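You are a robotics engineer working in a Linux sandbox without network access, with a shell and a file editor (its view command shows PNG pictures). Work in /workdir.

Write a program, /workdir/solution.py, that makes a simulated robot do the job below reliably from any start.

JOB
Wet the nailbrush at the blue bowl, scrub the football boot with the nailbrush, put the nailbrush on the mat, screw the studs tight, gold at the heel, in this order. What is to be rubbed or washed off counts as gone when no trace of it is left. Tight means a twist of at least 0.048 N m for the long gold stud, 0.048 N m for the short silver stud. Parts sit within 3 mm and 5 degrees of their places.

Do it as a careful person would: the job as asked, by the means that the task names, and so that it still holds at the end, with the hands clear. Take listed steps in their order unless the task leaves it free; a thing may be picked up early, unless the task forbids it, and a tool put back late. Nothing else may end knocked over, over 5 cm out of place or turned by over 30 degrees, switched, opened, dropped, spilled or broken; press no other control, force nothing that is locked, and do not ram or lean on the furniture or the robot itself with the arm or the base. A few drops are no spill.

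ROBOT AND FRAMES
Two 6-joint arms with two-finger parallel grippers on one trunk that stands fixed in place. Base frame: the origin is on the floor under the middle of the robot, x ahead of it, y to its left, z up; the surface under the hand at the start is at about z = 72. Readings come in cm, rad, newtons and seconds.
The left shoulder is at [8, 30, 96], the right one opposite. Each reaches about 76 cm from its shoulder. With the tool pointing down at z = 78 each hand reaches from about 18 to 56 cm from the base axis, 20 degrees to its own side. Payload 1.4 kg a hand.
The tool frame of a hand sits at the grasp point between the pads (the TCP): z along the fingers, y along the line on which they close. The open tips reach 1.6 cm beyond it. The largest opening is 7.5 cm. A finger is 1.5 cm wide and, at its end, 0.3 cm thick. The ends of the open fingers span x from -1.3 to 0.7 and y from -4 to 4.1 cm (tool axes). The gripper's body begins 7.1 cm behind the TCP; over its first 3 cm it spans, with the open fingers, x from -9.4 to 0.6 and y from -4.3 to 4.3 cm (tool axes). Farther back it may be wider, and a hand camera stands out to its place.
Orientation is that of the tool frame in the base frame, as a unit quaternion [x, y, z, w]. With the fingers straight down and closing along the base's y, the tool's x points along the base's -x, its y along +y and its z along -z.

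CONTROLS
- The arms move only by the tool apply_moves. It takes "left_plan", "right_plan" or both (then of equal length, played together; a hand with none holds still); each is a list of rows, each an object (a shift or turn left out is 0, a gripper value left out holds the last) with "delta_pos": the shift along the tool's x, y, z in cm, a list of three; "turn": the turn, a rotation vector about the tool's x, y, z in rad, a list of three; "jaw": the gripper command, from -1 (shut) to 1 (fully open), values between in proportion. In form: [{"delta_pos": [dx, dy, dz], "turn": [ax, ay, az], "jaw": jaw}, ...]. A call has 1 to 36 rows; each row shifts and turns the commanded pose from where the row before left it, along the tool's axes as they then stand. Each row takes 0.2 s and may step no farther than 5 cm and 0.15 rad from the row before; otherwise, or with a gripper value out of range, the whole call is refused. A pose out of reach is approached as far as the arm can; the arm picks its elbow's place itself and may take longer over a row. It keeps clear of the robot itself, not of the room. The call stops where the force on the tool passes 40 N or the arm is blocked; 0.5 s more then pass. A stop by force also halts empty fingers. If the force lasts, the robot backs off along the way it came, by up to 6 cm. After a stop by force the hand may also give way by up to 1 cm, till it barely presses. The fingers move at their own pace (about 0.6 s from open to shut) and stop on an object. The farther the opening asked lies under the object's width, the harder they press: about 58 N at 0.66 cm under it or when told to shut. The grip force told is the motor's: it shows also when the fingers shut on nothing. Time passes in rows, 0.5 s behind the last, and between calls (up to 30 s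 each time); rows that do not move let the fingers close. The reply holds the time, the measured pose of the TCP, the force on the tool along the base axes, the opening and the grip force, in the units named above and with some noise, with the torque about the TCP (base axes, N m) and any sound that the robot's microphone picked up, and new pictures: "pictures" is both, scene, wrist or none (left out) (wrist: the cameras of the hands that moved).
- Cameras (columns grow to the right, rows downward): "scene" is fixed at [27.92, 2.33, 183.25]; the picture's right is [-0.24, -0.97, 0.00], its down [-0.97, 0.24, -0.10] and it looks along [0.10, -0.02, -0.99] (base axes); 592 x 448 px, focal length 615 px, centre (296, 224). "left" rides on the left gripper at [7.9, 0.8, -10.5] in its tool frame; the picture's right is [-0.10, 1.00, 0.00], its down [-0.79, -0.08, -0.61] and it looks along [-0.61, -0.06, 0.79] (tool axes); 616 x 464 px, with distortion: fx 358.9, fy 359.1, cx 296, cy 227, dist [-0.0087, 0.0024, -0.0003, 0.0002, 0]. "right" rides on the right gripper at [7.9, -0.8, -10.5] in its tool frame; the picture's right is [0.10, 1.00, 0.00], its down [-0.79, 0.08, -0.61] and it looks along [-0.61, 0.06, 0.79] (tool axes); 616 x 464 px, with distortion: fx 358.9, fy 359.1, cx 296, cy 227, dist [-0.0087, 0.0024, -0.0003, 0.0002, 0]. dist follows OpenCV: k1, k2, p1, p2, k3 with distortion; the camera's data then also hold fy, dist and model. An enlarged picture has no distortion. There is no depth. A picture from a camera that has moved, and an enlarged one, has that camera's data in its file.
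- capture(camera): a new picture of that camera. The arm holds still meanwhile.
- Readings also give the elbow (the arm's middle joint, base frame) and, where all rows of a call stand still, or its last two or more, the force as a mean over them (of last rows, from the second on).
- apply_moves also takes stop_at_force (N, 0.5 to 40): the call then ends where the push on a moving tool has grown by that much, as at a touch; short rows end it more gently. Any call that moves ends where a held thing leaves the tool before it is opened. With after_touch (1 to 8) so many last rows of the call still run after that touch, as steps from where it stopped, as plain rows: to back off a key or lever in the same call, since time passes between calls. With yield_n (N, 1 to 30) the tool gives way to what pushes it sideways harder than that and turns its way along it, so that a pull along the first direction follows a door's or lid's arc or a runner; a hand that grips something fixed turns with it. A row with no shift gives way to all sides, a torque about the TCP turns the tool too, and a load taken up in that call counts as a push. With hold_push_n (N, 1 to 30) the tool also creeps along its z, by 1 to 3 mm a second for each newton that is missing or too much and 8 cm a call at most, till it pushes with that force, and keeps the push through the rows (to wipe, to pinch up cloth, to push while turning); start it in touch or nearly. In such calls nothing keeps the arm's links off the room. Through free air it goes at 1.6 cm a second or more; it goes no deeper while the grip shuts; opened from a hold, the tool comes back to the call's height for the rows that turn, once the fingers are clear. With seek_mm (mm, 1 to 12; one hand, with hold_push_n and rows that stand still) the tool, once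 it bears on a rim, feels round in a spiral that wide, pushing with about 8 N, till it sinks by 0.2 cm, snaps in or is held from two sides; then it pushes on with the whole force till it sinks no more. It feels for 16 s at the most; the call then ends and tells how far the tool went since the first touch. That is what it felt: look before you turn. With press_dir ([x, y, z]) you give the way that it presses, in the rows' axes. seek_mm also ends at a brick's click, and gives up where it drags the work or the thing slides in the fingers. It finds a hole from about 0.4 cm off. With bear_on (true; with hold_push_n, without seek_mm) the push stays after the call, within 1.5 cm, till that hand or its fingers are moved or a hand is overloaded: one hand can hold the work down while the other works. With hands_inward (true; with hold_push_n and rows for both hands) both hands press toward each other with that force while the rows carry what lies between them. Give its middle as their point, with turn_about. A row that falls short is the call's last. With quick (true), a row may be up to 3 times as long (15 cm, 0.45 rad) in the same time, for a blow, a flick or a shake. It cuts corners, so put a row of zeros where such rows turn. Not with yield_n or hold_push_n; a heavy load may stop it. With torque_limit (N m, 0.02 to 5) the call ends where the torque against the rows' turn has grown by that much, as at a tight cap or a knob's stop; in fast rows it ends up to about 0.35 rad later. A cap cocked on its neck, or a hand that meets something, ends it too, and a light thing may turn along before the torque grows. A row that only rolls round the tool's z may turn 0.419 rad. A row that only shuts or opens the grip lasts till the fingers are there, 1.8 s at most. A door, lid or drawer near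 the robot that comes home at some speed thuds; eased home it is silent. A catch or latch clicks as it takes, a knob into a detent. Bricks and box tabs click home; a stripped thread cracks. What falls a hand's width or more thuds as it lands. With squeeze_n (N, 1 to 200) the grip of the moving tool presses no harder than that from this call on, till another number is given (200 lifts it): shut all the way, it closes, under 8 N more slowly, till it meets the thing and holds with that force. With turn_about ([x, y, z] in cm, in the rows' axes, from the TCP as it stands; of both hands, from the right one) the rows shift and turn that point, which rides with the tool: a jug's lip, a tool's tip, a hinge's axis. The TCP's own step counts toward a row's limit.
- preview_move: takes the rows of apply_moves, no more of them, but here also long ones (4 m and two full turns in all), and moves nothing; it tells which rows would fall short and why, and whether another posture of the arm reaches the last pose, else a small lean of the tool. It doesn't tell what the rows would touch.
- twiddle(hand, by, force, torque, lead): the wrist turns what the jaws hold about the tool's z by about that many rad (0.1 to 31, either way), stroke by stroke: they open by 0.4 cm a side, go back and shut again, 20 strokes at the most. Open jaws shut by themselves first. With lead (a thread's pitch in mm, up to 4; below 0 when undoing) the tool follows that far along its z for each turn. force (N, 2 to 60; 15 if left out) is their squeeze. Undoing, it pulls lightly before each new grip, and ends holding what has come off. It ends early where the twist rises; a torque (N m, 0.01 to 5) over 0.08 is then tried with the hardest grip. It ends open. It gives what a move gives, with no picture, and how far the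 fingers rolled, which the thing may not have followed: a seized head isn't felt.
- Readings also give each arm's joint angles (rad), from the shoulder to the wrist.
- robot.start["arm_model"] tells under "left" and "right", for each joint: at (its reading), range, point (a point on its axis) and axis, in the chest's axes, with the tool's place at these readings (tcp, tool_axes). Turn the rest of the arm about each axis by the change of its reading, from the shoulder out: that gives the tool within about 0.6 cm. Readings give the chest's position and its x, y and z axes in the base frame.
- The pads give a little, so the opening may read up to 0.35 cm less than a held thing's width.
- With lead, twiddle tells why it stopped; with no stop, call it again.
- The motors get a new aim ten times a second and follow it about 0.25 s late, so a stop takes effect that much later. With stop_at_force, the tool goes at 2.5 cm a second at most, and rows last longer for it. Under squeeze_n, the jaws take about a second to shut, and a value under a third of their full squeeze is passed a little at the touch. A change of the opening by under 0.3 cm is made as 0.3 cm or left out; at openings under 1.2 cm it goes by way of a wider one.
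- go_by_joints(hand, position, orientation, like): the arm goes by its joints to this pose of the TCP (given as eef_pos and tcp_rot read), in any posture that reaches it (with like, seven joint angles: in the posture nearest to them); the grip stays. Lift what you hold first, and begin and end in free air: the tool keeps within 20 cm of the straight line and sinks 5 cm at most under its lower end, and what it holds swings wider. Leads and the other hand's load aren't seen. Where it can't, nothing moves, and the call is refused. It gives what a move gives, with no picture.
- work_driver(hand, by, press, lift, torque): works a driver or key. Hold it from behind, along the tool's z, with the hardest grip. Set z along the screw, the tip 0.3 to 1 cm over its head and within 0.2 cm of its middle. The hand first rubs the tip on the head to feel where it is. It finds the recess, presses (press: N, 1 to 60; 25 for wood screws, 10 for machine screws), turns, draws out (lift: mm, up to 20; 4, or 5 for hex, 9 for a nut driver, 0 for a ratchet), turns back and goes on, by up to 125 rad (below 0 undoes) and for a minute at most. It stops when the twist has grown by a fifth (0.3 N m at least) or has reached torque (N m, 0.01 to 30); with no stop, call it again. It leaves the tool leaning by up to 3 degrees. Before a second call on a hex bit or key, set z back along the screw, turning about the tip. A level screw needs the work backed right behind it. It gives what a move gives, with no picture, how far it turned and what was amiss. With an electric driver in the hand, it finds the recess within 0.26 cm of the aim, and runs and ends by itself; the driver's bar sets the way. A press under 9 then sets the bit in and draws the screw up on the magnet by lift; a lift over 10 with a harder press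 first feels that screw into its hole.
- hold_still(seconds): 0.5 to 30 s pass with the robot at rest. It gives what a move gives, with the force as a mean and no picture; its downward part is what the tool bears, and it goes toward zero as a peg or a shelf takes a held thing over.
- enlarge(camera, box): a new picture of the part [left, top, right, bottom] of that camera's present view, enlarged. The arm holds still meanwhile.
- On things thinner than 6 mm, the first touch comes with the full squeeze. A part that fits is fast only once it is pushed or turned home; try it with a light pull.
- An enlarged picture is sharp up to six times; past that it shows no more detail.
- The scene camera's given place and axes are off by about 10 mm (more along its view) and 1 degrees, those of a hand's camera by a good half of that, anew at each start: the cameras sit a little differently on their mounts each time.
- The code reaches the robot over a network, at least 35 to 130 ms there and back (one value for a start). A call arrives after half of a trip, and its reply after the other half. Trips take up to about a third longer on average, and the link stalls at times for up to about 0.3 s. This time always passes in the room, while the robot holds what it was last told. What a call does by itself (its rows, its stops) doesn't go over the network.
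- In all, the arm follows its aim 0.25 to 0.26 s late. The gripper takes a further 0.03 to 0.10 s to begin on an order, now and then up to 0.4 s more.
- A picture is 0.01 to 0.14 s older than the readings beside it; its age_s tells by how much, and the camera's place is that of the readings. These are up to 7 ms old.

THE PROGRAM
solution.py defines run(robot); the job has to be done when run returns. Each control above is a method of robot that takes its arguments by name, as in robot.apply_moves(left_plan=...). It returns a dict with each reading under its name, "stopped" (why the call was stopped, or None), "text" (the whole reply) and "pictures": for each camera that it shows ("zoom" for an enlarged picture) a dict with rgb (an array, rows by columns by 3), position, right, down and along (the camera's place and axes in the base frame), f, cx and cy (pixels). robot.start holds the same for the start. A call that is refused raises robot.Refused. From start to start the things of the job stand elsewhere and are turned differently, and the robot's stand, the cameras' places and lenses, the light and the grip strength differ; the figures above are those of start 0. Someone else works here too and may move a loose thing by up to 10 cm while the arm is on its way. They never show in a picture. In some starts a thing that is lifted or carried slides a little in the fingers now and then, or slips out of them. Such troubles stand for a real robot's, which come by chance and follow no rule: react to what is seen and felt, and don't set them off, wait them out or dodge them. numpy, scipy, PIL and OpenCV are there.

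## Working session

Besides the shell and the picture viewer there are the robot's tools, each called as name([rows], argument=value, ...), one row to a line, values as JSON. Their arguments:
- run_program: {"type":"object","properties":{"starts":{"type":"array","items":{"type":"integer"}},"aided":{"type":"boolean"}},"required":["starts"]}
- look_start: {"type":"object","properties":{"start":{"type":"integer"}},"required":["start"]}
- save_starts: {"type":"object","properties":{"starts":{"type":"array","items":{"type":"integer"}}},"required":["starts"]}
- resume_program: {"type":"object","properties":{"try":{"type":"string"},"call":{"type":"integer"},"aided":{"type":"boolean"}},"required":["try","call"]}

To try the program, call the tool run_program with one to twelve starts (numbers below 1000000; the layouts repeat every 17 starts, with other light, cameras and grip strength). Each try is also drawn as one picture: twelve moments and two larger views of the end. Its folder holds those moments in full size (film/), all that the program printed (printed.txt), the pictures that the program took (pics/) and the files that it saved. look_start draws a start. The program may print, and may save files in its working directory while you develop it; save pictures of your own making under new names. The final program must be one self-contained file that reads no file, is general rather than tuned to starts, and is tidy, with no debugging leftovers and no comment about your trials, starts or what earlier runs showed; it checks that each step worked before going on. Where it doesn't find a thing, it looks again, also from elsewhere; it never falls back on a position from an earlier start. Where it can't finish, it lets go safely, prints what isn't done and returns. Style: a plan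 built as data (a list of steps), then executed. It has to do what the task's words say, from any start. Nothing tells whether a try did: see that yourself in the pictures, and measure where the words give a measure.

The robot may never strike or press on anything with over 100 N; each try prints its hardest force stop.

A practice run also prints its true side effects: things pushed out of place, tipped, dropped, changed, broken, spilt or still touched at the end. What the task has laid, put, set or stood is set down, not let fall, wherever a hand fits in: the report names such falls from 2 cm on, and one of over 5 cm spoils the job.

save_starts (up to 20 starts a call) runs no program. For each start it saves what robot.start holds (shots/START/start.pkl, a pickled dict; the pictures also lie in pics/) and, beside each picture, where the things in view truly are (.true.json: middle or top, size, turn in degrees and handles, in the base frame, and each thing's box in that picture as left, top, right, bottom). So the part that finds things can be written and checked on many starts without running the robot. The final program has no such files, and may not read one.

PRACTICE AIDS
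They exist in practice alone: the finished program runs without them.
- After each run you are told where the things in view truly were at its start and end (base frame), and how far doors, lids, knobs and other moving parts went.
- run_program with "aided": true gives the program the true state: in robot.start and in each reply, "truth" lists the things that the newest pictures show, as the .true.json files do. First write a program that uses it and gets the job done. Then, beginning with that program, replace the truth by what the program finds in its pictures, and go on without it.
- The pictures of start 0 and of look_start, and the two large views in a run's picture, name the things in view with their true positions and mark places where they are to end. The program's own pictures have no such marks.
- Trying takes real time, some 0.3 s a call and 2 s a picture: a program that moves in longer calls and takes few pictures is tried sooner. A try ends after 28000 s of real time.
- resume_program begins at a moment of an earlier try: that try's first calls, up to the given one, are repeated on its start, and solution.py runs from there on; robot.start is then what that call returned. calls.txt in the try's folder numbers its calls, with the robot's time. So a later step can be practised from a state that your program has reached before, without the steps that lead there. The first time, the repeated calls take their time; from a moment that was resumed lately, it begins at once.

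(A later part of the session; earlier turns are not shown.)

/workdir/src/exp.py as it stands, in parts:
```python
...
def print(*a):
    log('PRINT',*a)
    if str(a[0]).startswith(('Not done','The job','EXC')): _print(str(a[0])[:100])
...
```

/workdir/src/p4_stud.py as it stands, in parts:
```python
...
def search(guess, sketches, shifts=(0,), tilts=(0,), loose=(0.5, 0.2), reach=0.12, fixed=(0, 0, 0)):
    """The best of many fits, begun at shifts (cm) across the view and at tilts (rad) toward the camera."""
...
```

```bash
cd /workdir; grep -n "exa\|DONE\|TROUBLE\|FAILED" runs/028_start111/log.txt | cut -c1-220 | head -90
```

```text
1:DONE find the boot, the bowl, the brush and the mat t 4.2 cpu 3
3:DONE calibrate the left hand t 27.5 cpu 4
6:DONE calibrate the right hand t 48.5 cpu 6
24:DONE wet the brush at the bowl t 87.7 cpu 10
45:DONE scrub the boot t 226.8 cpu 16
53:DONE put the brush on the mat t 248.6 cpu 18
55:DONE calibrate the left hand for the studs t 274.5 cpu 20
59:   exa 29 g 0.39 mid [43.34 20.34 73.8 ] t0 y-11 in [-5.43  4.87 15.98] lean -9 | old stud [43.1, 19.2, 74.1] y49.0 t0
60:   exa 30 g 0.44 mid [41.39 12.97 72.63] t9 y-4 in [-1.77 -1.68 17.73] lean -17 | old stud [40.9, 11.9, 73.2] y-125.0 t0
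61:   exa 31 s 0.41 mid [52.33 10.33 73.88] t0 y50 in [-11.28  -7.21  15.01] lean -9 | ver stud [52.0, 9.0, 73.9] y109.0 t0
62:   exa 32 s 0.36 mid [45.04 15.46 73.8 ] t90 y-83 in [-5.74 -0.29 15.94] lean -99 | ver stud [44.7, 14.3, 73.7] y96.0 t90
63:   exa 33 s 0.31 mid [42.99  2.56 73.57] t1 y36 in [ -0.35 -12.14  17.01] lean -8 | ver stud [42.4, 1.5, 73.9] y-145.0 t0
64:   exa 34 s 0.31 mid [42.16 32.11 73.9 ] t1 y46 in [-7.48 16.52 15.57] lean -8 | ver stud [42.2, 31.0, 73.9] y104.0 t0
65:   exa 35 s 0.24 mid [46.78 28.8  73.71] t112 y-59 in [-11.    12.07  15.22] lean -121 | ver stud [42.2, 31.0, 73.9] y104.0 t0
71:   exa 36 s 0.42 mid [52.91 10.22 73.86] t0 y50 in [ 0.93 -0.36  3.3 ] lean 49 | ver stud [52.0, 9.0, 73.9] y109.0 t0
176:DONE screw a silver stud tight in the far toe socket t 690.9 cpu 36
182:   exa 65 s 0.39 mid [43.52  2.39 73.84] t1 y36 in [ 1.43 -0.08  3.46] lean 44 | ver stud [42.4, 1.5, 73.9] y-145.0 t0
267:DONE screw a silver stud tight in the near toe socket t 1066.3 cpu 49
272:   exa 98 s 0.39 mid [42.7  32.   73.72] t0 y45 in [1.7  0.35 3.67] lean 49 | ver stud [42.2, 31.0, 73.9] y104.0 t0
293:TROUBLE Stopped('stopped in row 13 (left hand): the held thing left the tool; the commanded pose is now the measured one') ['screw_in:388', 'start_thread:262', 'follow:208', 'send:189']
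295:TROUBLE Trouble('the stud left the hand') ['screw_in:386', 'fetch:217', 'feel_stud:148']
298:   exa 113 g 0.38 mid [43.37 20.35 73.78] t0 y-11 in [-5.56  4.78 16.15] lean -9 | old stud [43.1, 19.2, 74.1] y49.0 t0
299:   exa 114 g 0.42 mid [41.39 13.   72.67] t8 y-4 in [-1.91 -1.79 17.79] lean -16 | old stud [40.9, 11.9, 73.2] y-125.0 t0
300:   exa 115 s 0.34 mid [45.09 15.46 73.81] t90 y-83 in [-5.91 -0.4  16.04] lean -99 | ver stud [44.7, 14.3, 73.7] y96.0 t90
301:   exa 116 s 0.16 mid [59.23 27.76 87.08] t38 y-159 in [-21.91  -2.51  15.39] lean -9 | ver stud [63.5, 11.2, 87.4] y48.0 t0
302:   exa 117 s 0.15 mid [54.66 22.94 87.73] t45 y114 in [-16.21  -2.31  11.91] lean 69 | ver stud [63.5, 11.2, 87.4] y48.0 t0
303:   exa 118 s 0.15 mid [59.78 23.   87.91] t30 y-89 in [-19.39  -6.08  13.26] lean 0 | ver stud [63.5, 11.2, 87.4] y48.0 t0
304:   exa 119 s 0.23 mid [ 43.15 -15.04  73.43] t180 y-165 in [ -0.16 -20.18  17.38] lean -163 | old stud [40.9, 11.9, 73.2] y-125.0 t0
305:   exa 120 s 0.13 mid [56.54 26.24 86.83] t32 y19 in [-1.31  1.22  6.85] lean 30 | ver stud [63.5, 11.2, 87.4] y48.0 t0
306:   exa 121 s 0.16 mid [55.04 21.25 87.52] t117 y-43 in [-5.01 -2.49  7.27] lean -118 | ver stud [63.5, 11.2, 87.4] y48.0 t0
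307:   exa 122 s 0.28 mid [68.05 28.8  87.86] t32 y-46 in [-4.76 12.54  6.89] lean 48 | ver stud [63.5, 11.2, 87.4] y48.0 t0
308:   exa 123 s 0.31 mid [64.23 12.57 87.24] t0 y49 in [-16.4    1.37  11.13] lean 17 | ver stud [63.5, 11.2, 87.4] y48.0 t0
309:   exa 124 s 0.31 mid [64.22 12.59 87.25] t0 y-11 in [-16.38   1.38  11.12] lean 17 | ver stud [63.5, 11.2, 87.4] y48.0 t0
310:   exa 125 s 0.18 mid [65.21  6.6  87.62] t176 y177 in [-21.96  -0.64  12.46] lean -159 | ver stud [62.7, 5.4, 86.9] y-167.0 t0
314:   exa 126 s 0.38 mid [45.45 15.35 73.61] t91 y-82 in [ 1.62 -0.41  3.36] lean -41 | ver stud [44.7, 14.3, 73.7] y96.0 t90
325:   exa 131 s 0.36 mid [44.94 -2.84 73.74] t34 y-94 in [0.76 0.16 3.64] lean 44 | ver stud [44.0, -3.9, 73.8] y140.0 t35
368:TROUBLE Trouble('the stud does not stand in its socket') ['screw_in:390', 'run_down:368']
371:   exa 164 g 0.38 mid [43.37 20.34 73.78] t0 y49 in [-5.62  4.56 16.  ] lean -9 | old stud [43.1, 19.2, 74.1] y49.0 t0
372:   exa 165 g 0.42 mid [41.39 12.96 72.64] t10 y-4 in [-2.   -2.06 17.65] lean -18 | old stud [40.9, 11.9, 73.2] y-125.0 t0
373:   exa 166 s 0.17 mid [59.26 28.08 87.09] t36 y-158 in [-22.23  -2.38  15.32] lean -9 | ver stud [63.5, 11.2, 87.4] y135.0 t0
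374:   exa 167 s 0.17 mid [55.32 23.71 87.41] t33 y-128 in [-17.06  -2.33  12.5 ] lean -7 | ver stud [63.5, 11.2, 87.4] y135.0 t0
375:   exa 168 s 0.15 mid [60.68 24.44 87.23] t35 y-23 in [-20.68  -5.86  14.44] lean 30 | ver stud [63.5, 11.2, 87.4] y135.0 t0
376:   exa 169 s 0.23 mid [ 42.34 -14.23  74.26] t36 y77 in [  0.06 -19.18  16.36] lean 37 | old stud [40.9, 11.9, 73.2] y-125.0 t0
377:   exa 170 s 0.13 mid [57.52 26.69 87.38] t46 y-164 in [-1.48  2.38  6.1 ] lean -2 | ver stud [63.5, 11.2, 87.4] y135.0 t0
378:   exa 171 s 0.15 mid [55.11 20.98 87.34] t117 y-48 in [-5.15 -2.47  7.3 ] lean -118 | ver stud [63.5, 11.2, 87.4] y135.0 t0
379:   exa 172 s 0.29 mid [67.2  28.81 88.4 ] t93 y66 in [-4.45 11.88  5.88] lean 110 | ver stud [63.5, 11.2, 87.4] y135.0 t0
380:   exa 173 s 0.35 mid [64.17 12.47 87.25] t0 y16 in [-16.42   1.41  10.85] lean 17 | ver stud [63.5, 11.2, 87.4] y135.0 t0
381:   exa 174 s 0.23 mid [55.67 17.16 87.24] t126 y6 in [-8.58 -3.8   8.48] lean -122 | ver stud [63.5, 11.2, 87.4] y135.0 t0
465:DONE screw a silver stud tight in the far middle socket t 1698.0 cpu 91
468:TROUBLE Trouble('no silver stud can be taken') ['screw_in:386', 'fetch:230']
471:   exa 187 g 0.38 mid [43.32 20.26 73.78] t0 y49 in [-5.41  4.88 16.22] lean -9 | old stud [43.1, 19.2, 74.1] y49.0 t0
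472:   exa 188 g 0.43 mid [41.31 12.92 72.65] t9 y-5 in [-1.74 -1.68 17.88] lean -17 | old stud [40.9, 11.9, 73.2] y-125.0 t0
473:   exa 189 s 0.17 mid [58.02 26.3  86.86] t116 y52 in [-20.27  -2.43  14.72] lean -91 | ver stud [63.7, 11.1, 86.9] y-119.0 t0
474:   exa 190 s 0.16 mid [56.14 24.29 86.97] t35 y-121 in [-17.83  -2.36  13.44] lean -8 | ver stud [63.7, 11.1, 86.9] y-119.0 t0
475:   exa 191 s 0.14 mid [59.29 23.51 87.5 ] t50 y53 in [-19.42  -5.24  13.61] lean 72 | ver stud [63.7, 11.1, 86.9] y-119.0 t0
476:   exa 192 s 0.23 mid [ 42.32 -14.22  74.26] t40 y82 in [  0.13 -19.23  16.51] lean 47 | old stud [40.9, 11.9, 73.2] y-125.0 t0
477:   exa 193 s 0.14 mid [57.21 26.59 87.42] t40 y-18 in [-1.34  2.03  6.11] lean 47 | ver stud [63.7, 11.1, 86.9] y-119.0 t0
478:   exa 194 s 0.17 mid [55.32 20.66 87.1 ] t118 y-51 in [-5.35 -2.46  7.7 ] lean -117 | ver stud [63.7, 11.1, 86.9] y-119.0 t0
479:   exa 195 s 0.28 mid [67.19 28.78 88.47] t94 y68 in [-4.39 11.84  5.92] lean 112 | ver stud [63.7, 11.1, 86.9] y-119.0 t0
480:   exa 196 s 0.23 mid [55.76 17.19 87.36] t127 y-7 in [-8.54 -3.73  8.41] lean -125 | ver stud [63.7, 11.1, 86.9] y-119.0 t0
481:   exa 197 s 0.21 mid [64.93  3.   87.15] t32 y-96 in [-24.58  -2.48  13.57] lean 40 | ver stud [62.9, 5.4, 86.9] y-167.0 t0
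483:TROUBLE Trouble('no silver stud can be taken') ['screw_in:386', 'fetch:230']
486:   exa 198 g 0.39 mid [43.37 20.31 73.79] t0 y-11 in [-5.61  4.86 15.9 ] lean -9 | old stud [43.1, 19.2, 74.1] y49.0 t0
487:   exa 199 g 0.43 mid [41.37 12.96 72.67] t11 y56 in [-1.98 -1.72 17.58] lean -19 | old stud [40.9, 11.9, 73.2] y-125.0 t0
488:   exa 200 s 0.18 mid [59.87 28.86 87.31] t133 y-173 in [-23.13  -2.2   15.68] lean 171 | ver stud [63.7, 11.1, 86.9] y-119.0 t0
489:   exa 201 s 0.16 mid [56.53 24.79 86.98] t34 y-121 in [-18.24  -2.4   13.7 ] lean -7 | ver stud [63.7, 11.1, 86.9] y-119.0 t0
490:   exa 202 s 0.14 mid [60.96 24.48 87.24] t38 y-27 in [-20.8   -5.93  14.63] lean 33 | ver stud [63.7, 11.1, 86.9] y-119.0 t0
491:   exa 203 s 0.24 mid [ 42.83 -14.11  74.05] t33 y-162 in [ -0.47 -18.99  16.9 ] lean -16 | old stud [40.9, 11.9, 73.2] y-125.0 t0
492:   exa 204 s 0.14 mid [57.57 25.85 86.68] t43 y29 in [-1.81  2.05  7.03] lean 48 | ver stud [63.7, 11.1, 86.9] y-119.0 t0
493:   exa 205 s 0.14 mid [55.21 21.07 87.39] t117 y-43 in [-4.94 -2.32  7.26] lean -117 | ver stud [63.7, 11.1, 86.9] y-119.0 t0
494:   exa 206 s 0.28 mid [67.18 28.71 88.43] t94 y68 in [-4.34 11.86  5.98] lean 112 | ver stud [63.7, 11.1, 86.9] y-119.0 t0
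495:   exa 207 s 0.23 mid [55.79 17.19 87.32] t126 y-40 in [-8.44 -3.67  8.42] lean -122 | ver stud [63.7, 11.1, 86.9] y-119.0 t0
497:TROUBLE Trouble('no silver stud can be taken') ['screw_in:386', 'fetch:230']
500:   exa 208 g 0.39 mid [43.35 20.31 73.8 ] t0 y50 in [-5.66  4.68 16.05] lean -9 | old stud [43.1, 19.2, 74.1] y49.0 t0
501:   exa 209 g 0.43 mid [41.36 12.94 72.66] t10 y56 in [-2.04 -1.93 17.71] lean -18 | old stud [40.9, 11.9, 73.2] y-125.0 t0
502:   exa 210 s 0.18 mid [59.56 28.31 87.51] t126 y170 in [-22.4   -2.37  15.53] lean 173 | ver stud [63.7, 11.1, 86.9] y-119.0 t0
503:   exa 211 s 0.14 mid [54.91 23.13 87.96] t36 y74 in [-16.33  -2.3   12.09] lean 59 | ver stud [63.7, 11.1, 86.9] y-119.0 t0
504:   exa 212 s 0.16 mid [60.16 23.84 87.56] t31 y-28 in [-19.75  -5.78  14.21] lean 29 | ver stud [63.7, 11.1, 86.9] y-119.0 t0
505:   exa 213 s 0.22 mid [ 43.28 -15.26  73.04] t91 y138 in [ -0.14 -20.37  17.97] lean 108 | old stud [40.9, 11.9, 73.2] y-125.0 t0
506:   exa 214 s 0.13 mid [57.28 26.55 87.33] t40 y-13 in [-1.41  2.02  6.05] lean 47 | ver stud [63.7, 11.1, 86.9] y-119.0 t0
507:   exa 215 s 0.15 mid [55.23 21.03 87.31] t118 y-47 in [-5.09 -2.43  7.23] lean -117 | ver stud [63.7, 11.1, 86.9] y-119.0 t0
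508:   exa 216 s 0.28 mid [67.   28.9  88.03] t44 y-176 in [-4.13 11.68  6.14] lean -24 | ver stud [63.7, 11.1, 86.9] y-119.0 t0
509:   exa 217 s 0.23 mid [55.74 17.32 87.39] t127 y-20 in [-8.45 -3.76  8.2 ] lean -123 | ver stud [63.7, 11.1, 86.9] y-119.0 t0
511:TROUBLE Trouble('no silver stud can be taken') ['screw_in:386', 'fetch:230']
514:   exa 218 g 0.38 mid [43.37 20.32 73.76] t0 y49 in [-5.75  4.73 15.9 ] lean -9 | old stud [43.1, 19.2, 74.1] y49.0 t0
515:   exa 219 g 0.42 mid [41.36 12.96 72.64] t9 y56 in [-2.11 -1.86 17.57] lean -18 | old stud [40.9, 11.9, 73.2] y-125.0 t0
516:   exa 220 s 0.18 mid [59.82 28.86 87.31] t133 y-174 in [-23.07  -2.17  15.79] lean 171 | ver stud [63.7, 11.1, 86.9] y-119.0 t0
517:   exa 221 s 0.16 mid [55.65 23.81 87.92] t93 y-79 in [-17.44  -2.39  12.4 ] lean -69 | ver stud [63.7, 11.1, 86.9] y-119.0 t0
518:   exa 222 s 0.16 mid [61.07 24.59 87.18] t38 y-27 in [-20.87  -5.93  14.89] lean 33 | ver stud [63.7, 11.1, 86.9] y-119.0 t0
519:   exa 223 s 0.24 mid [ 43.   -14.85  73.52] t90 y145 in [ -0.04 -19.87  17.32] lean 107 | old stud [40.9, 11.9, 73.2] y-125.0 t0
```

```bash
cd /workdir; sed -n '272,297p;325,368p' runs/028_start111/log.txt | cut -c1-200
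```

```text
   exa 98 s 0.39 mid [42.7  32.   73.72] t0 y45 in [1.7  0.35 3.67] lean 49 | ver stud [42.2, 31.0, 73.9] y104.0 t0
   see 99 s 0.52 mid [42.58 32.03 73.68] t0 y45 in [0.38 0.03 1.28] lean 51 | ver stud [42.2, 31.0, 73.9] y104.0 t0
   see 100 s 0.50 mid [42.6  32.06 73.69] t0 y45 in [ 0.28 -0.02  1.29] lean 50 | ver stud [42.2, 31.0, 73.9] y104.0 t0
    taken t1086 at [42.68 32.05 73.73] yaw -15.9 open 1.57 grip 44.3 F [-1.22 -0.19  1.14] M [-0.02, 0.0, 0.03]  
   see 101 s 0.54 mid [42.35 32.06 76.48] t1 y44 in [ 0.28 -0.01  1.3 ] lean 50 | ver stud [41.9, 31.0, 76.7] y103.0 t1
t1087 #607 start_thread 2
   see 102 s 0.46 mid [60.54 10.06 91.31] t1 y94 in [ 0.28 -0.01  1.31] lean 51 | ver stud [59.8, 8.6, 91.2] y152.0 t0
   seat 103 0.38 [64.02 12.59 86.65] [ 0.07 -0.1   0.25]
   see 104 s 0.48 mid [64.06 13.26 87.43] t1 y94 in [ 0.27 -0.01  1.32] lean 51 | ver stud [63.4, 11.7, 87.4] y153.0 t1
   seat 105 0.34 [63.65 12.44 86.62] [-0.3  -0.25  0.22]
   see 106 s 0.46 mid [63.79 12.61 87.41] t2 y94 in [ 0.27 -0.01  1.32] lean 50 | ver stud [63.1, 11.1, 87.4] y153.0 t2
   seat 107 0.28 [63.91 12.5  86.55] [-0.04 -0.19  0.15]
   see 108 s 0.48 mid [63.84 12.5  87.64] t1 y93 in [ 0.27 -0.01  1.32] lean 50 | ver stud [63.2, 11.1, 87.7] y152.0 t2
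   seat 109 0.35 [63.83 12.41 86.53] [-0.12 -0.29  0.13]
   see 110 s 0.45 mid [64.14 12.59 87.98] t1 y92 in [ 0.27 -0.01  1.32] lean 50 | ver stud [63.4, 11.1, 87.9] y151.0 t1
   seat 111 0.35 [63.89 12.45 86.65] [-0.06 -0.24  0.25]
    first turn 34 -68 t1117 at [64.59 12.65 87.46] yaw -67.0 open 1.57 grip 44.6 F [-10.1  -1.1  -1.2] M [0.03, -0.01, 0.07]  
    pulled t1119 at [64.55 12.59 87.99] yaw -67.7 open 1.57 grip 44.4 F [-10.7   0.6  -1.4] M [0.02, -0.05, 0.03]  
    pulled t1120 at [64.55 12.61 88.67] yaw -67.6 open 1.57 grip 44.5 F [-10.5   0.5  -1.8] M [0.01, -0.05, 0.01]  
   see 112 s 0.42 mid [64.53 12.64 88.61] t1 y-8 in [ 0.29 -0.01  1.33] lean 52 | ver stud [63.9, 11.2, 88.5] y51.0 t1
    ! 639 apply_moves stopped in row 13 (left hand): the held thing left the tool; the commanded pose is now the measured one stopped in row 13 (left hand): the held thing left the tool; the commanded
TROUBLE Stopped('stopped in row 13 (left hand): the held thing left the tool; the commanded pose is now the measured one') ['screw_in:388', 'start_thread:262', 'follow:208', 'send:189']
PRINT screw a silver stud tight in the far middle socket: stopped in row 13 (left hand): the held thing left the tool; the commanded pose is now the measured one
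TROUBLE Trouble('the stud left the hand') ['screw_in:386', 'fetch:217', 'feel_stud:148']
PRINT screw a silver stud tight in the far middle socket: the stud left the hand
t1127 #641 survey
   exa 131 s 0.36 mid [44.94 -2.84 73.74] t34 y-94 in [0.76 0.16 3.64] lean 44 | ver stud [44.0, -3.9, 73.8] y140.0 t35
   see 132 s 0.46 mid [44.92 -2.91 73.86] t36 y-93 in [0.17 0.06 1.08] lean 52 | ver stud [44.0, -3.9, 73.8] y141.0 t35
   see 133 s 0.50 mid [44.98 -2.82 73.79] t35 y-93 in [0.12 0.09 1.13] lean 49 | ver stud [44.0, -3.9, 73.8] y141.0 t35
   see 134 s 0.51 mid [44.98 -2.8  73.79] t35 y-93 in [0.2  0.04 1.08] lean 50 | ver stud [44.0, -3.9, 73.8] y141.0 t35
   see 135 s 0.52 mid [44.96 -2.87 73.83] t35 y-93 in [0.1  0.03 1.11] lean 50 | ver stud [44.0, -3.9, 73.8] y141.0 t35
   see 136 s 0.51 mid [44.9  -2.9  73.82] t35 y-93 in [ 0.18 -0.02  1.26] lean 50 | ver stud [44.0, -3.9, 73.8] y141.0 t35
    taken t1224 at [44.89 -2.87 73.75] yaw -128.1 open 1.82 grip 36.3 F [ 4.65 -3.35  0.2 ] M [0.01, 0.04, 0.0]  
   see 137 s 0.47 mid [44.7  -2.73 76.55] t35 y-93 in [ 0.15 -0.    1.28] lean 50 | ver stud [43.8, -3.7, 76.5] y141.0 t35
t1225 #724 start_thread 2
   see 138 s 0.44 mid [60.53 10.72 90.8 ] t1 y65 in [ 0.15 -0.    1.29] lean 51 | ver stud [59.9, 9.3, 90.7] y-57.0 t1
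   seat 139 0.34 [63.91 12.5  86.7 ] [-0.03 -0.2   0.3 ]
   see 140 s 0.44 mid [63.01 11.7  88.31] t2 y63 in [ 0.14 -0.    1.29] lean 50 | ver stud [62.3, 10.1, 88.3] y-59.0 t2
   seat 141 0.31 [64.02 12.62 86.59] [ 0.07 -0.07  0.19]
   see 142 s 0.45 mid [63.1  11.53 88.29] t4 y64 in [ 0.13 -0.01  1.3 ] lean 50 | ver stud [62.4, 10.0, 88.2] y-57.0 t4
   seat 143 0.34 [63.59 12.32 86.68] [-0.36 -0.37  0.28]
   see 144 s 0.45 mid [63.14 11.5  88.28] t2 y64 in [ 0.13 -0.01  1.31] lean 50 | ver stud [62.4, 9.9, 88.2] y-57.0 t3
   seat 145 0.33 [63.87 12.49 86.61] [-0.08 -0.21  0.21]
   see 146 s 0.47 mid [64.08 11.1  88.41] t4 y65 in [ 0.13 -0.    1.3 ] lean 50 | ver stud [63.3, 9.6, 88.3] y-57.0 t4
   seat 147 0.22 [63.87 12.47 86.63] [-0.08 -0.22  0.23]
   see 148 s 0.46 mid [64.14 11.08 88.33] t6 y66 in [ 0.13 -0.01  1.31] lean 50 | ver stud [63.3, 9.5, 88.2] y-56.0 t6
   seat 149 0.27 [63.81 12.84 86.9 ] [-0.14  0.14  0.5 ]
    first turn 34 -68 t1266 at [64.96 11.92 88.84] yaw -68.0 open 1.82 grip 36.3 F [-9.4 -1.4  0.5] M [0.01, -0.07, 0.05]  
    pulled t1268 at [65.03 11.87 89.37] yaw -68.5 open 1.82 grip 37.2 F [-10.5  -0.3  -1.2] M [-0.05, -0.06, -0.03]  
    pulled t1270 at [65.12 11.89 89.92] yaw -68.4 open 1.82 grip 36.7 F [-10.    1.2  -1.2] M [0.01, -0.1, -0.07]  
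   see 150 s 0.47 mid [65.12 11.85 89.99] t4 y-39 in [ 0.15 -0.01  1.31] lean 51 | ver stud [64.4, 10.4, 89.9] y-160.0 t4
   see 151 s 0.50 mid [64.63 12.02 89.25] t3 y65 in [ 0.15 -0.    1.29] lean 50 | ver stud [63.9, 10.5, 89.1] y-57.0 t3
   seat 152 0.00 [64.05 12.27 86.39] [ 0.1  -0.43 -0.01]
   see 153 s 0.47 mid [64.65 12.02 89.12] t4 y65 in [ 0.15 -0.    1.29] lean 50 | ver stud [63.9, 10.5, 89.0] y-57.0 t4
   seat 154 0.00 [64.06 12.28 86.38] [ 0.11 -0.42 -0.02]
   see 155 s 0.47 mid [64.7  12.01 89.13] t5 y65 in [ 0.15 -0.    1.3 ] lean 50 | ver stud [63.9, 10.5, 89.0] y-57.0 t4
   seat 156 0.00 [64.06 12.28 86.38] [ 0.11 -0.41 -0.02]
   see 157 s 0.47 mid [64.69 12.02 89.12] t5 y65 in [ 0.15 -0.    1.3 ] lean 50 | ver stud [63.9, 10.5, 89.0] y-57.0 t5
   seat 158 0.00 [64.06 12.28 86.38] [ 0.11 -0.41 -0.02]
   see 159 s 0.43 mid [64.7  12.01 89.11] t5 y64 in [ 0.15 -0.03  1.31] lean 50 | ver stud [63.9, 10.5, 89.0] y-56.0 t5
   seat 160 0.00 [64.06 12.29 86.38] [ 0.11 -0.41 -0.02]
    first turn 34 -68 t1305 at [64.8  11.63 88.9 ] yaw -68.4 open 1.82 grip 36.9 F [-9.1 -0.4  0.2] M [-0.01, -0.01, 0.07]  
    pulled t1307 at [64.97 11.65 88.95] yaw -68.7 open 1.82 grip 36.4 F [ 5.  -0.6  1.9] M [-0.02, 0.04, -0.03]  
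    pulled t1308 at [65.   11.66 89.33] yaw -68.7 open 1.82 grip 36.8 F [-9.6 -0.9 -1. ] M [-0.07, -0.07, 0.01]  
   see 161 s 0.47 mid [65.   11.62 89.38] t3 y-39 in [ 0.16 -0.01  1.31] lean 51 | ver stud [64.3, 10.2, 89.3] y-160.0 t3
    ! 803 apply_moves None heard: thud
t1312 #804 run_down 2
   see 162 s 0.22 mid [65.05 11.48 89.33] t13 y-48 in [2.07 0.06 2.95] lean 65 | ver stud [63.5, 11.2, 87.4] y135.0 t0
   see 163 s 0.23 mid [64.62 11.48 89.19] t3 y-63 in [ 2.35 -1.01  3.07] lean 50 | ver stud [63.5, 11.2, 87.4] y135.0 t0
TROUBLE Trouble('the stud does not stand in its socket') ['screw_in:390', 'run_down:368']
```

```bash
cd /workdir; for d in runs/028_*; do grep -A1 "start_thread" $d/log.txt | head -0; awk '/start_thread/{f=1} f&&/seat/{printf "%s ",$3; f=0}' $d/log.txt; echo $d; done; grep -h "exa" runs/028_*/log.txt | awk '{print $4}' | sort | uniq -c | awk '{printf "%s:%s ",$2,$1}'
```

```text
runs/028_start104
0.42 0.43 runs/028_start105
0.46 0.47 0.47 0.47 0.48 0.49 runs/028_start107
0.42 0.46 0.45 0.45 0.48 0.47 runs/028_start108
0.43 0.44 0.43 0.43 0.46 0.46 runs/028_start109
0.38 0.39 0.38 0.34 0.41 0.46 runs/028_start111
0.38 0.39 0.38 0.38 0.41 0.45 runs/028_start112
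0.42 0.43 0.42 0.43 0.44 0.45 runs/028_start113
0.40 0.45 0.44 0.45 0.45 0.46 runs/028_start114
runs/028_start115
0.39 0.45 0.39 0.45 0.47 0.46 runs/028_start116
0.47 0.48 0.47 0.47 0.49 0.49 runs/028_start118
0.10:1 0.12:2 0.13:3 0.14:10 0.15:7 0.16:15 0.17:13 0.18:9 0.19:1 0.20:4 0.21:4 0.22:5 0.23:17 0.24:6 0.25:1 0.28:9 0.29:5 0.30:3 0.31:9 0.32:5 0.33:6 0.34:6 0.35:8 0.36:10 0.37:6 0.38:13 0.39:18 0.40:10 0.41:12 0.42:14 0.43:16 0.44:9 0.45:5 0.46:5 0.47:3 0.48:6 0.49:3 0.50:3 0.51:2 0.53:1 
```

```bash
cd /workdir; cat > /tmp/ft.py <<'E'
import re,glob
for f in sorted(glob.glob('runs/028_*/log.txt')):
    L=open(f).read().split('\n'); out=[]
    num=lambda s:[float(x) for x in re.findall(r'-?\d+\.?\d*',s)]
    for i,l in enumerate(L):
        if 'start_thread' in l and l.startswith('t'): seat=None
        if l.strip().startswith('seat') and seat is None: seat=num(re.search(r'\[(.*?)\]',l).group(1))
        if 'first turn' in l and seat:
            z=num(re.search(r'at \[(.*?)\]',l).group(1))[2]
            p=[x for x in L[i+1:i+5] if 'pulled' in x]
            s=[x for x in L[i+1:i+6] if x.strip().startswith('see')]
            if len(p)==2 and s:
                z2=num(re.search(r'at \[(.*?)\]',p[1]).group(1))[2]
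                m=num(re.search(r'mid \[(.*?)\]',s[0]).group(1))[2]
                out.append('%.2f/%.2f'%(m-.925-(z2-z)-seat[2],z2-z))
    print(f[9:17],*out)
E
python3 /tmp/ft.py
```

```text
start104
start105 -0.27/0.09 -0.19/0.18
start107 -0.26/0.22 -0.16/0.06 -0.24/0.07 -0.03/0.04 -0.26/0.21 -0.05/0.04
start108 -0.22/0.06 -0.20/0.15 -0.26/0.06 -0.11/0.15 -0.22/0.15 -0.30/0.16
start109 -0.23/0.25 -0.22/0.13 -0.23/0.13 -0.17/0.09 -0.19/0.14 -0.19/0.11
start111 -0.25/0.08 -0.20/0.05 -0.18/1.21 1.28/1.08 1.33/0.43 -0.19/0.01 -0.15/0.06
start112 -0.28/0.05 -0.27/0.07 -0.28/0.03 -0.28/0.06 -0.30/0.08 -0.20/-0.03
start113 -0.20/1.34 -0.21/0.64 -0.25/0.05 -0.27/0.07 -0.28/0.05 -0.08/0.05 -0.27/0.06 -0.25/0.07
start114 -0.25/0.10 -0.16/0.06 -0.22/0.11 -0.12/0.15 -0.23/0.06 -0.12/0.87 -0.19/0.04
start115
start116 -0.17/0.04 -0.13/0.12 -0.20/0.04 -0.15/0.10 -0.12/0.09 -0.19/0.09
start118 -0.19/1.08 -0.23/0.00 -0.17/0.10 -0.20/-0.01 -0.14/-0.01 -0.22/-0.01 -0.19/0.09
```

```bash
cd /workdir; for d in runs/028_*; do echo $d $(grep -c "held thing left" $d/log.txt) $(grep -c "left the hand" $d/log.txt) $(grep -c "thud" $d/log.txt) $(grep -c "^TROUBLE" $d/log.txt); grep "^TROUBLE" $d/log.txt | cut -c1-170 | uniq -c | head -5; done
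```

```text
runs/028_start104 0 0 0 3
      3 TROUBLE Trouble("the right hand could not make out the boot's sockets") ['calibrate:86']
runs/028_start105 3 0 0 55
      1 TROUBLE Stopped('stopped in row 12 (left hand): the held thing left the tool; the commanded pose is now the measured one') ['screw_in:390', 'run_down:377', 'turn:339', 'f
      1 TROUBLE Trouble('there is no free way for the left arm') ['screw_in:386', 'fetch:231', 'take_stud:163', 'travel:167', 'route:159']
     12 TROUBLE Trouble('there is no free way for the left arm') ['screw_in:388', 'start_thread:247', 'travel:167', 'route:159']
     12 TROUBLE Trouble('there is no free way for the left arm') ['screw_in:386', 'fetch:220', 'lay_stud:201', 'travel:167', 'route:159']
     12 TROUBLE Trouble('there is no free way for the left arm') ['screw_in:388', 'start_thread:247', 'travel:167', 'route:159']
runs/028_start107 0 0 0 0
runs/028_start108 6 0 0 3
      1 TROUBLE Stopped('stopped in row 4 (right hand): the held thing left the tool; the commanded pose is now the measured one') ['wet_brush:307', 'hold_brush:285', 'pick_brush
      1 TROUBLE Trouble('the stud is not where it was') ['screw_in:386', 'fetch:231', 'take_stud:169']
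      1 TROUBLE Stopped('stopped in row 12 (left hand): the held thing left the tool; the commanded pose is now the measured one') ['screw_in:390', 'run_down:377', 'turn:339', 'f
runs/028_start109 1 0 0 1
      1 TROUBLE Trouble('there is no free way for the left arm') ['screw_in:386', 'fetch:231', 'take_stud:163', 'travel:167', 'route:159']
runs/028_start111 3 2 1 15
      1 TROUBLE Stopped('stopped in row 13 (left hand): the held thing left the tool; the commanded pose is now the measured one') ['screw_in:388', 'start_thread:262', 'follow:20
      1 TROUBLE Trouble('the stud left the hand') ['screw_in:386', 'fetch:217', 'feel_stud:148']
      1 TROUBLE Trouble('the stud does not stand in its socket') ['screw_in:390', 'run_down:368']
     12 TROUBLE Trouble('no silver stud can be taken') ['screw_in:386', 'fetch:230']
runs/028_start112 1 0 0 0
runs/028_start113 0 0 0 0
runs/028_start114 2 0 0 1
      1 TROUBLE Trouble('the brush has slid in the fingers') ['scrub:374', 'scrub_round:359']
runs/028_start115 0 0 0 3
      3 TROUBLE Trouble("the right hand could not make out the boot's sockets") ['calibrate:86']
runs/028_start116 0 0 0 0
runs/028_start118 2 0 0 1
      1 TROUBLE Trouble('the right arm cannot reach there') ['wet_brush:307', 'hold_brush:298', 'set_brush:245', 'line:217', 'follow:207', 'aims:197']
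```

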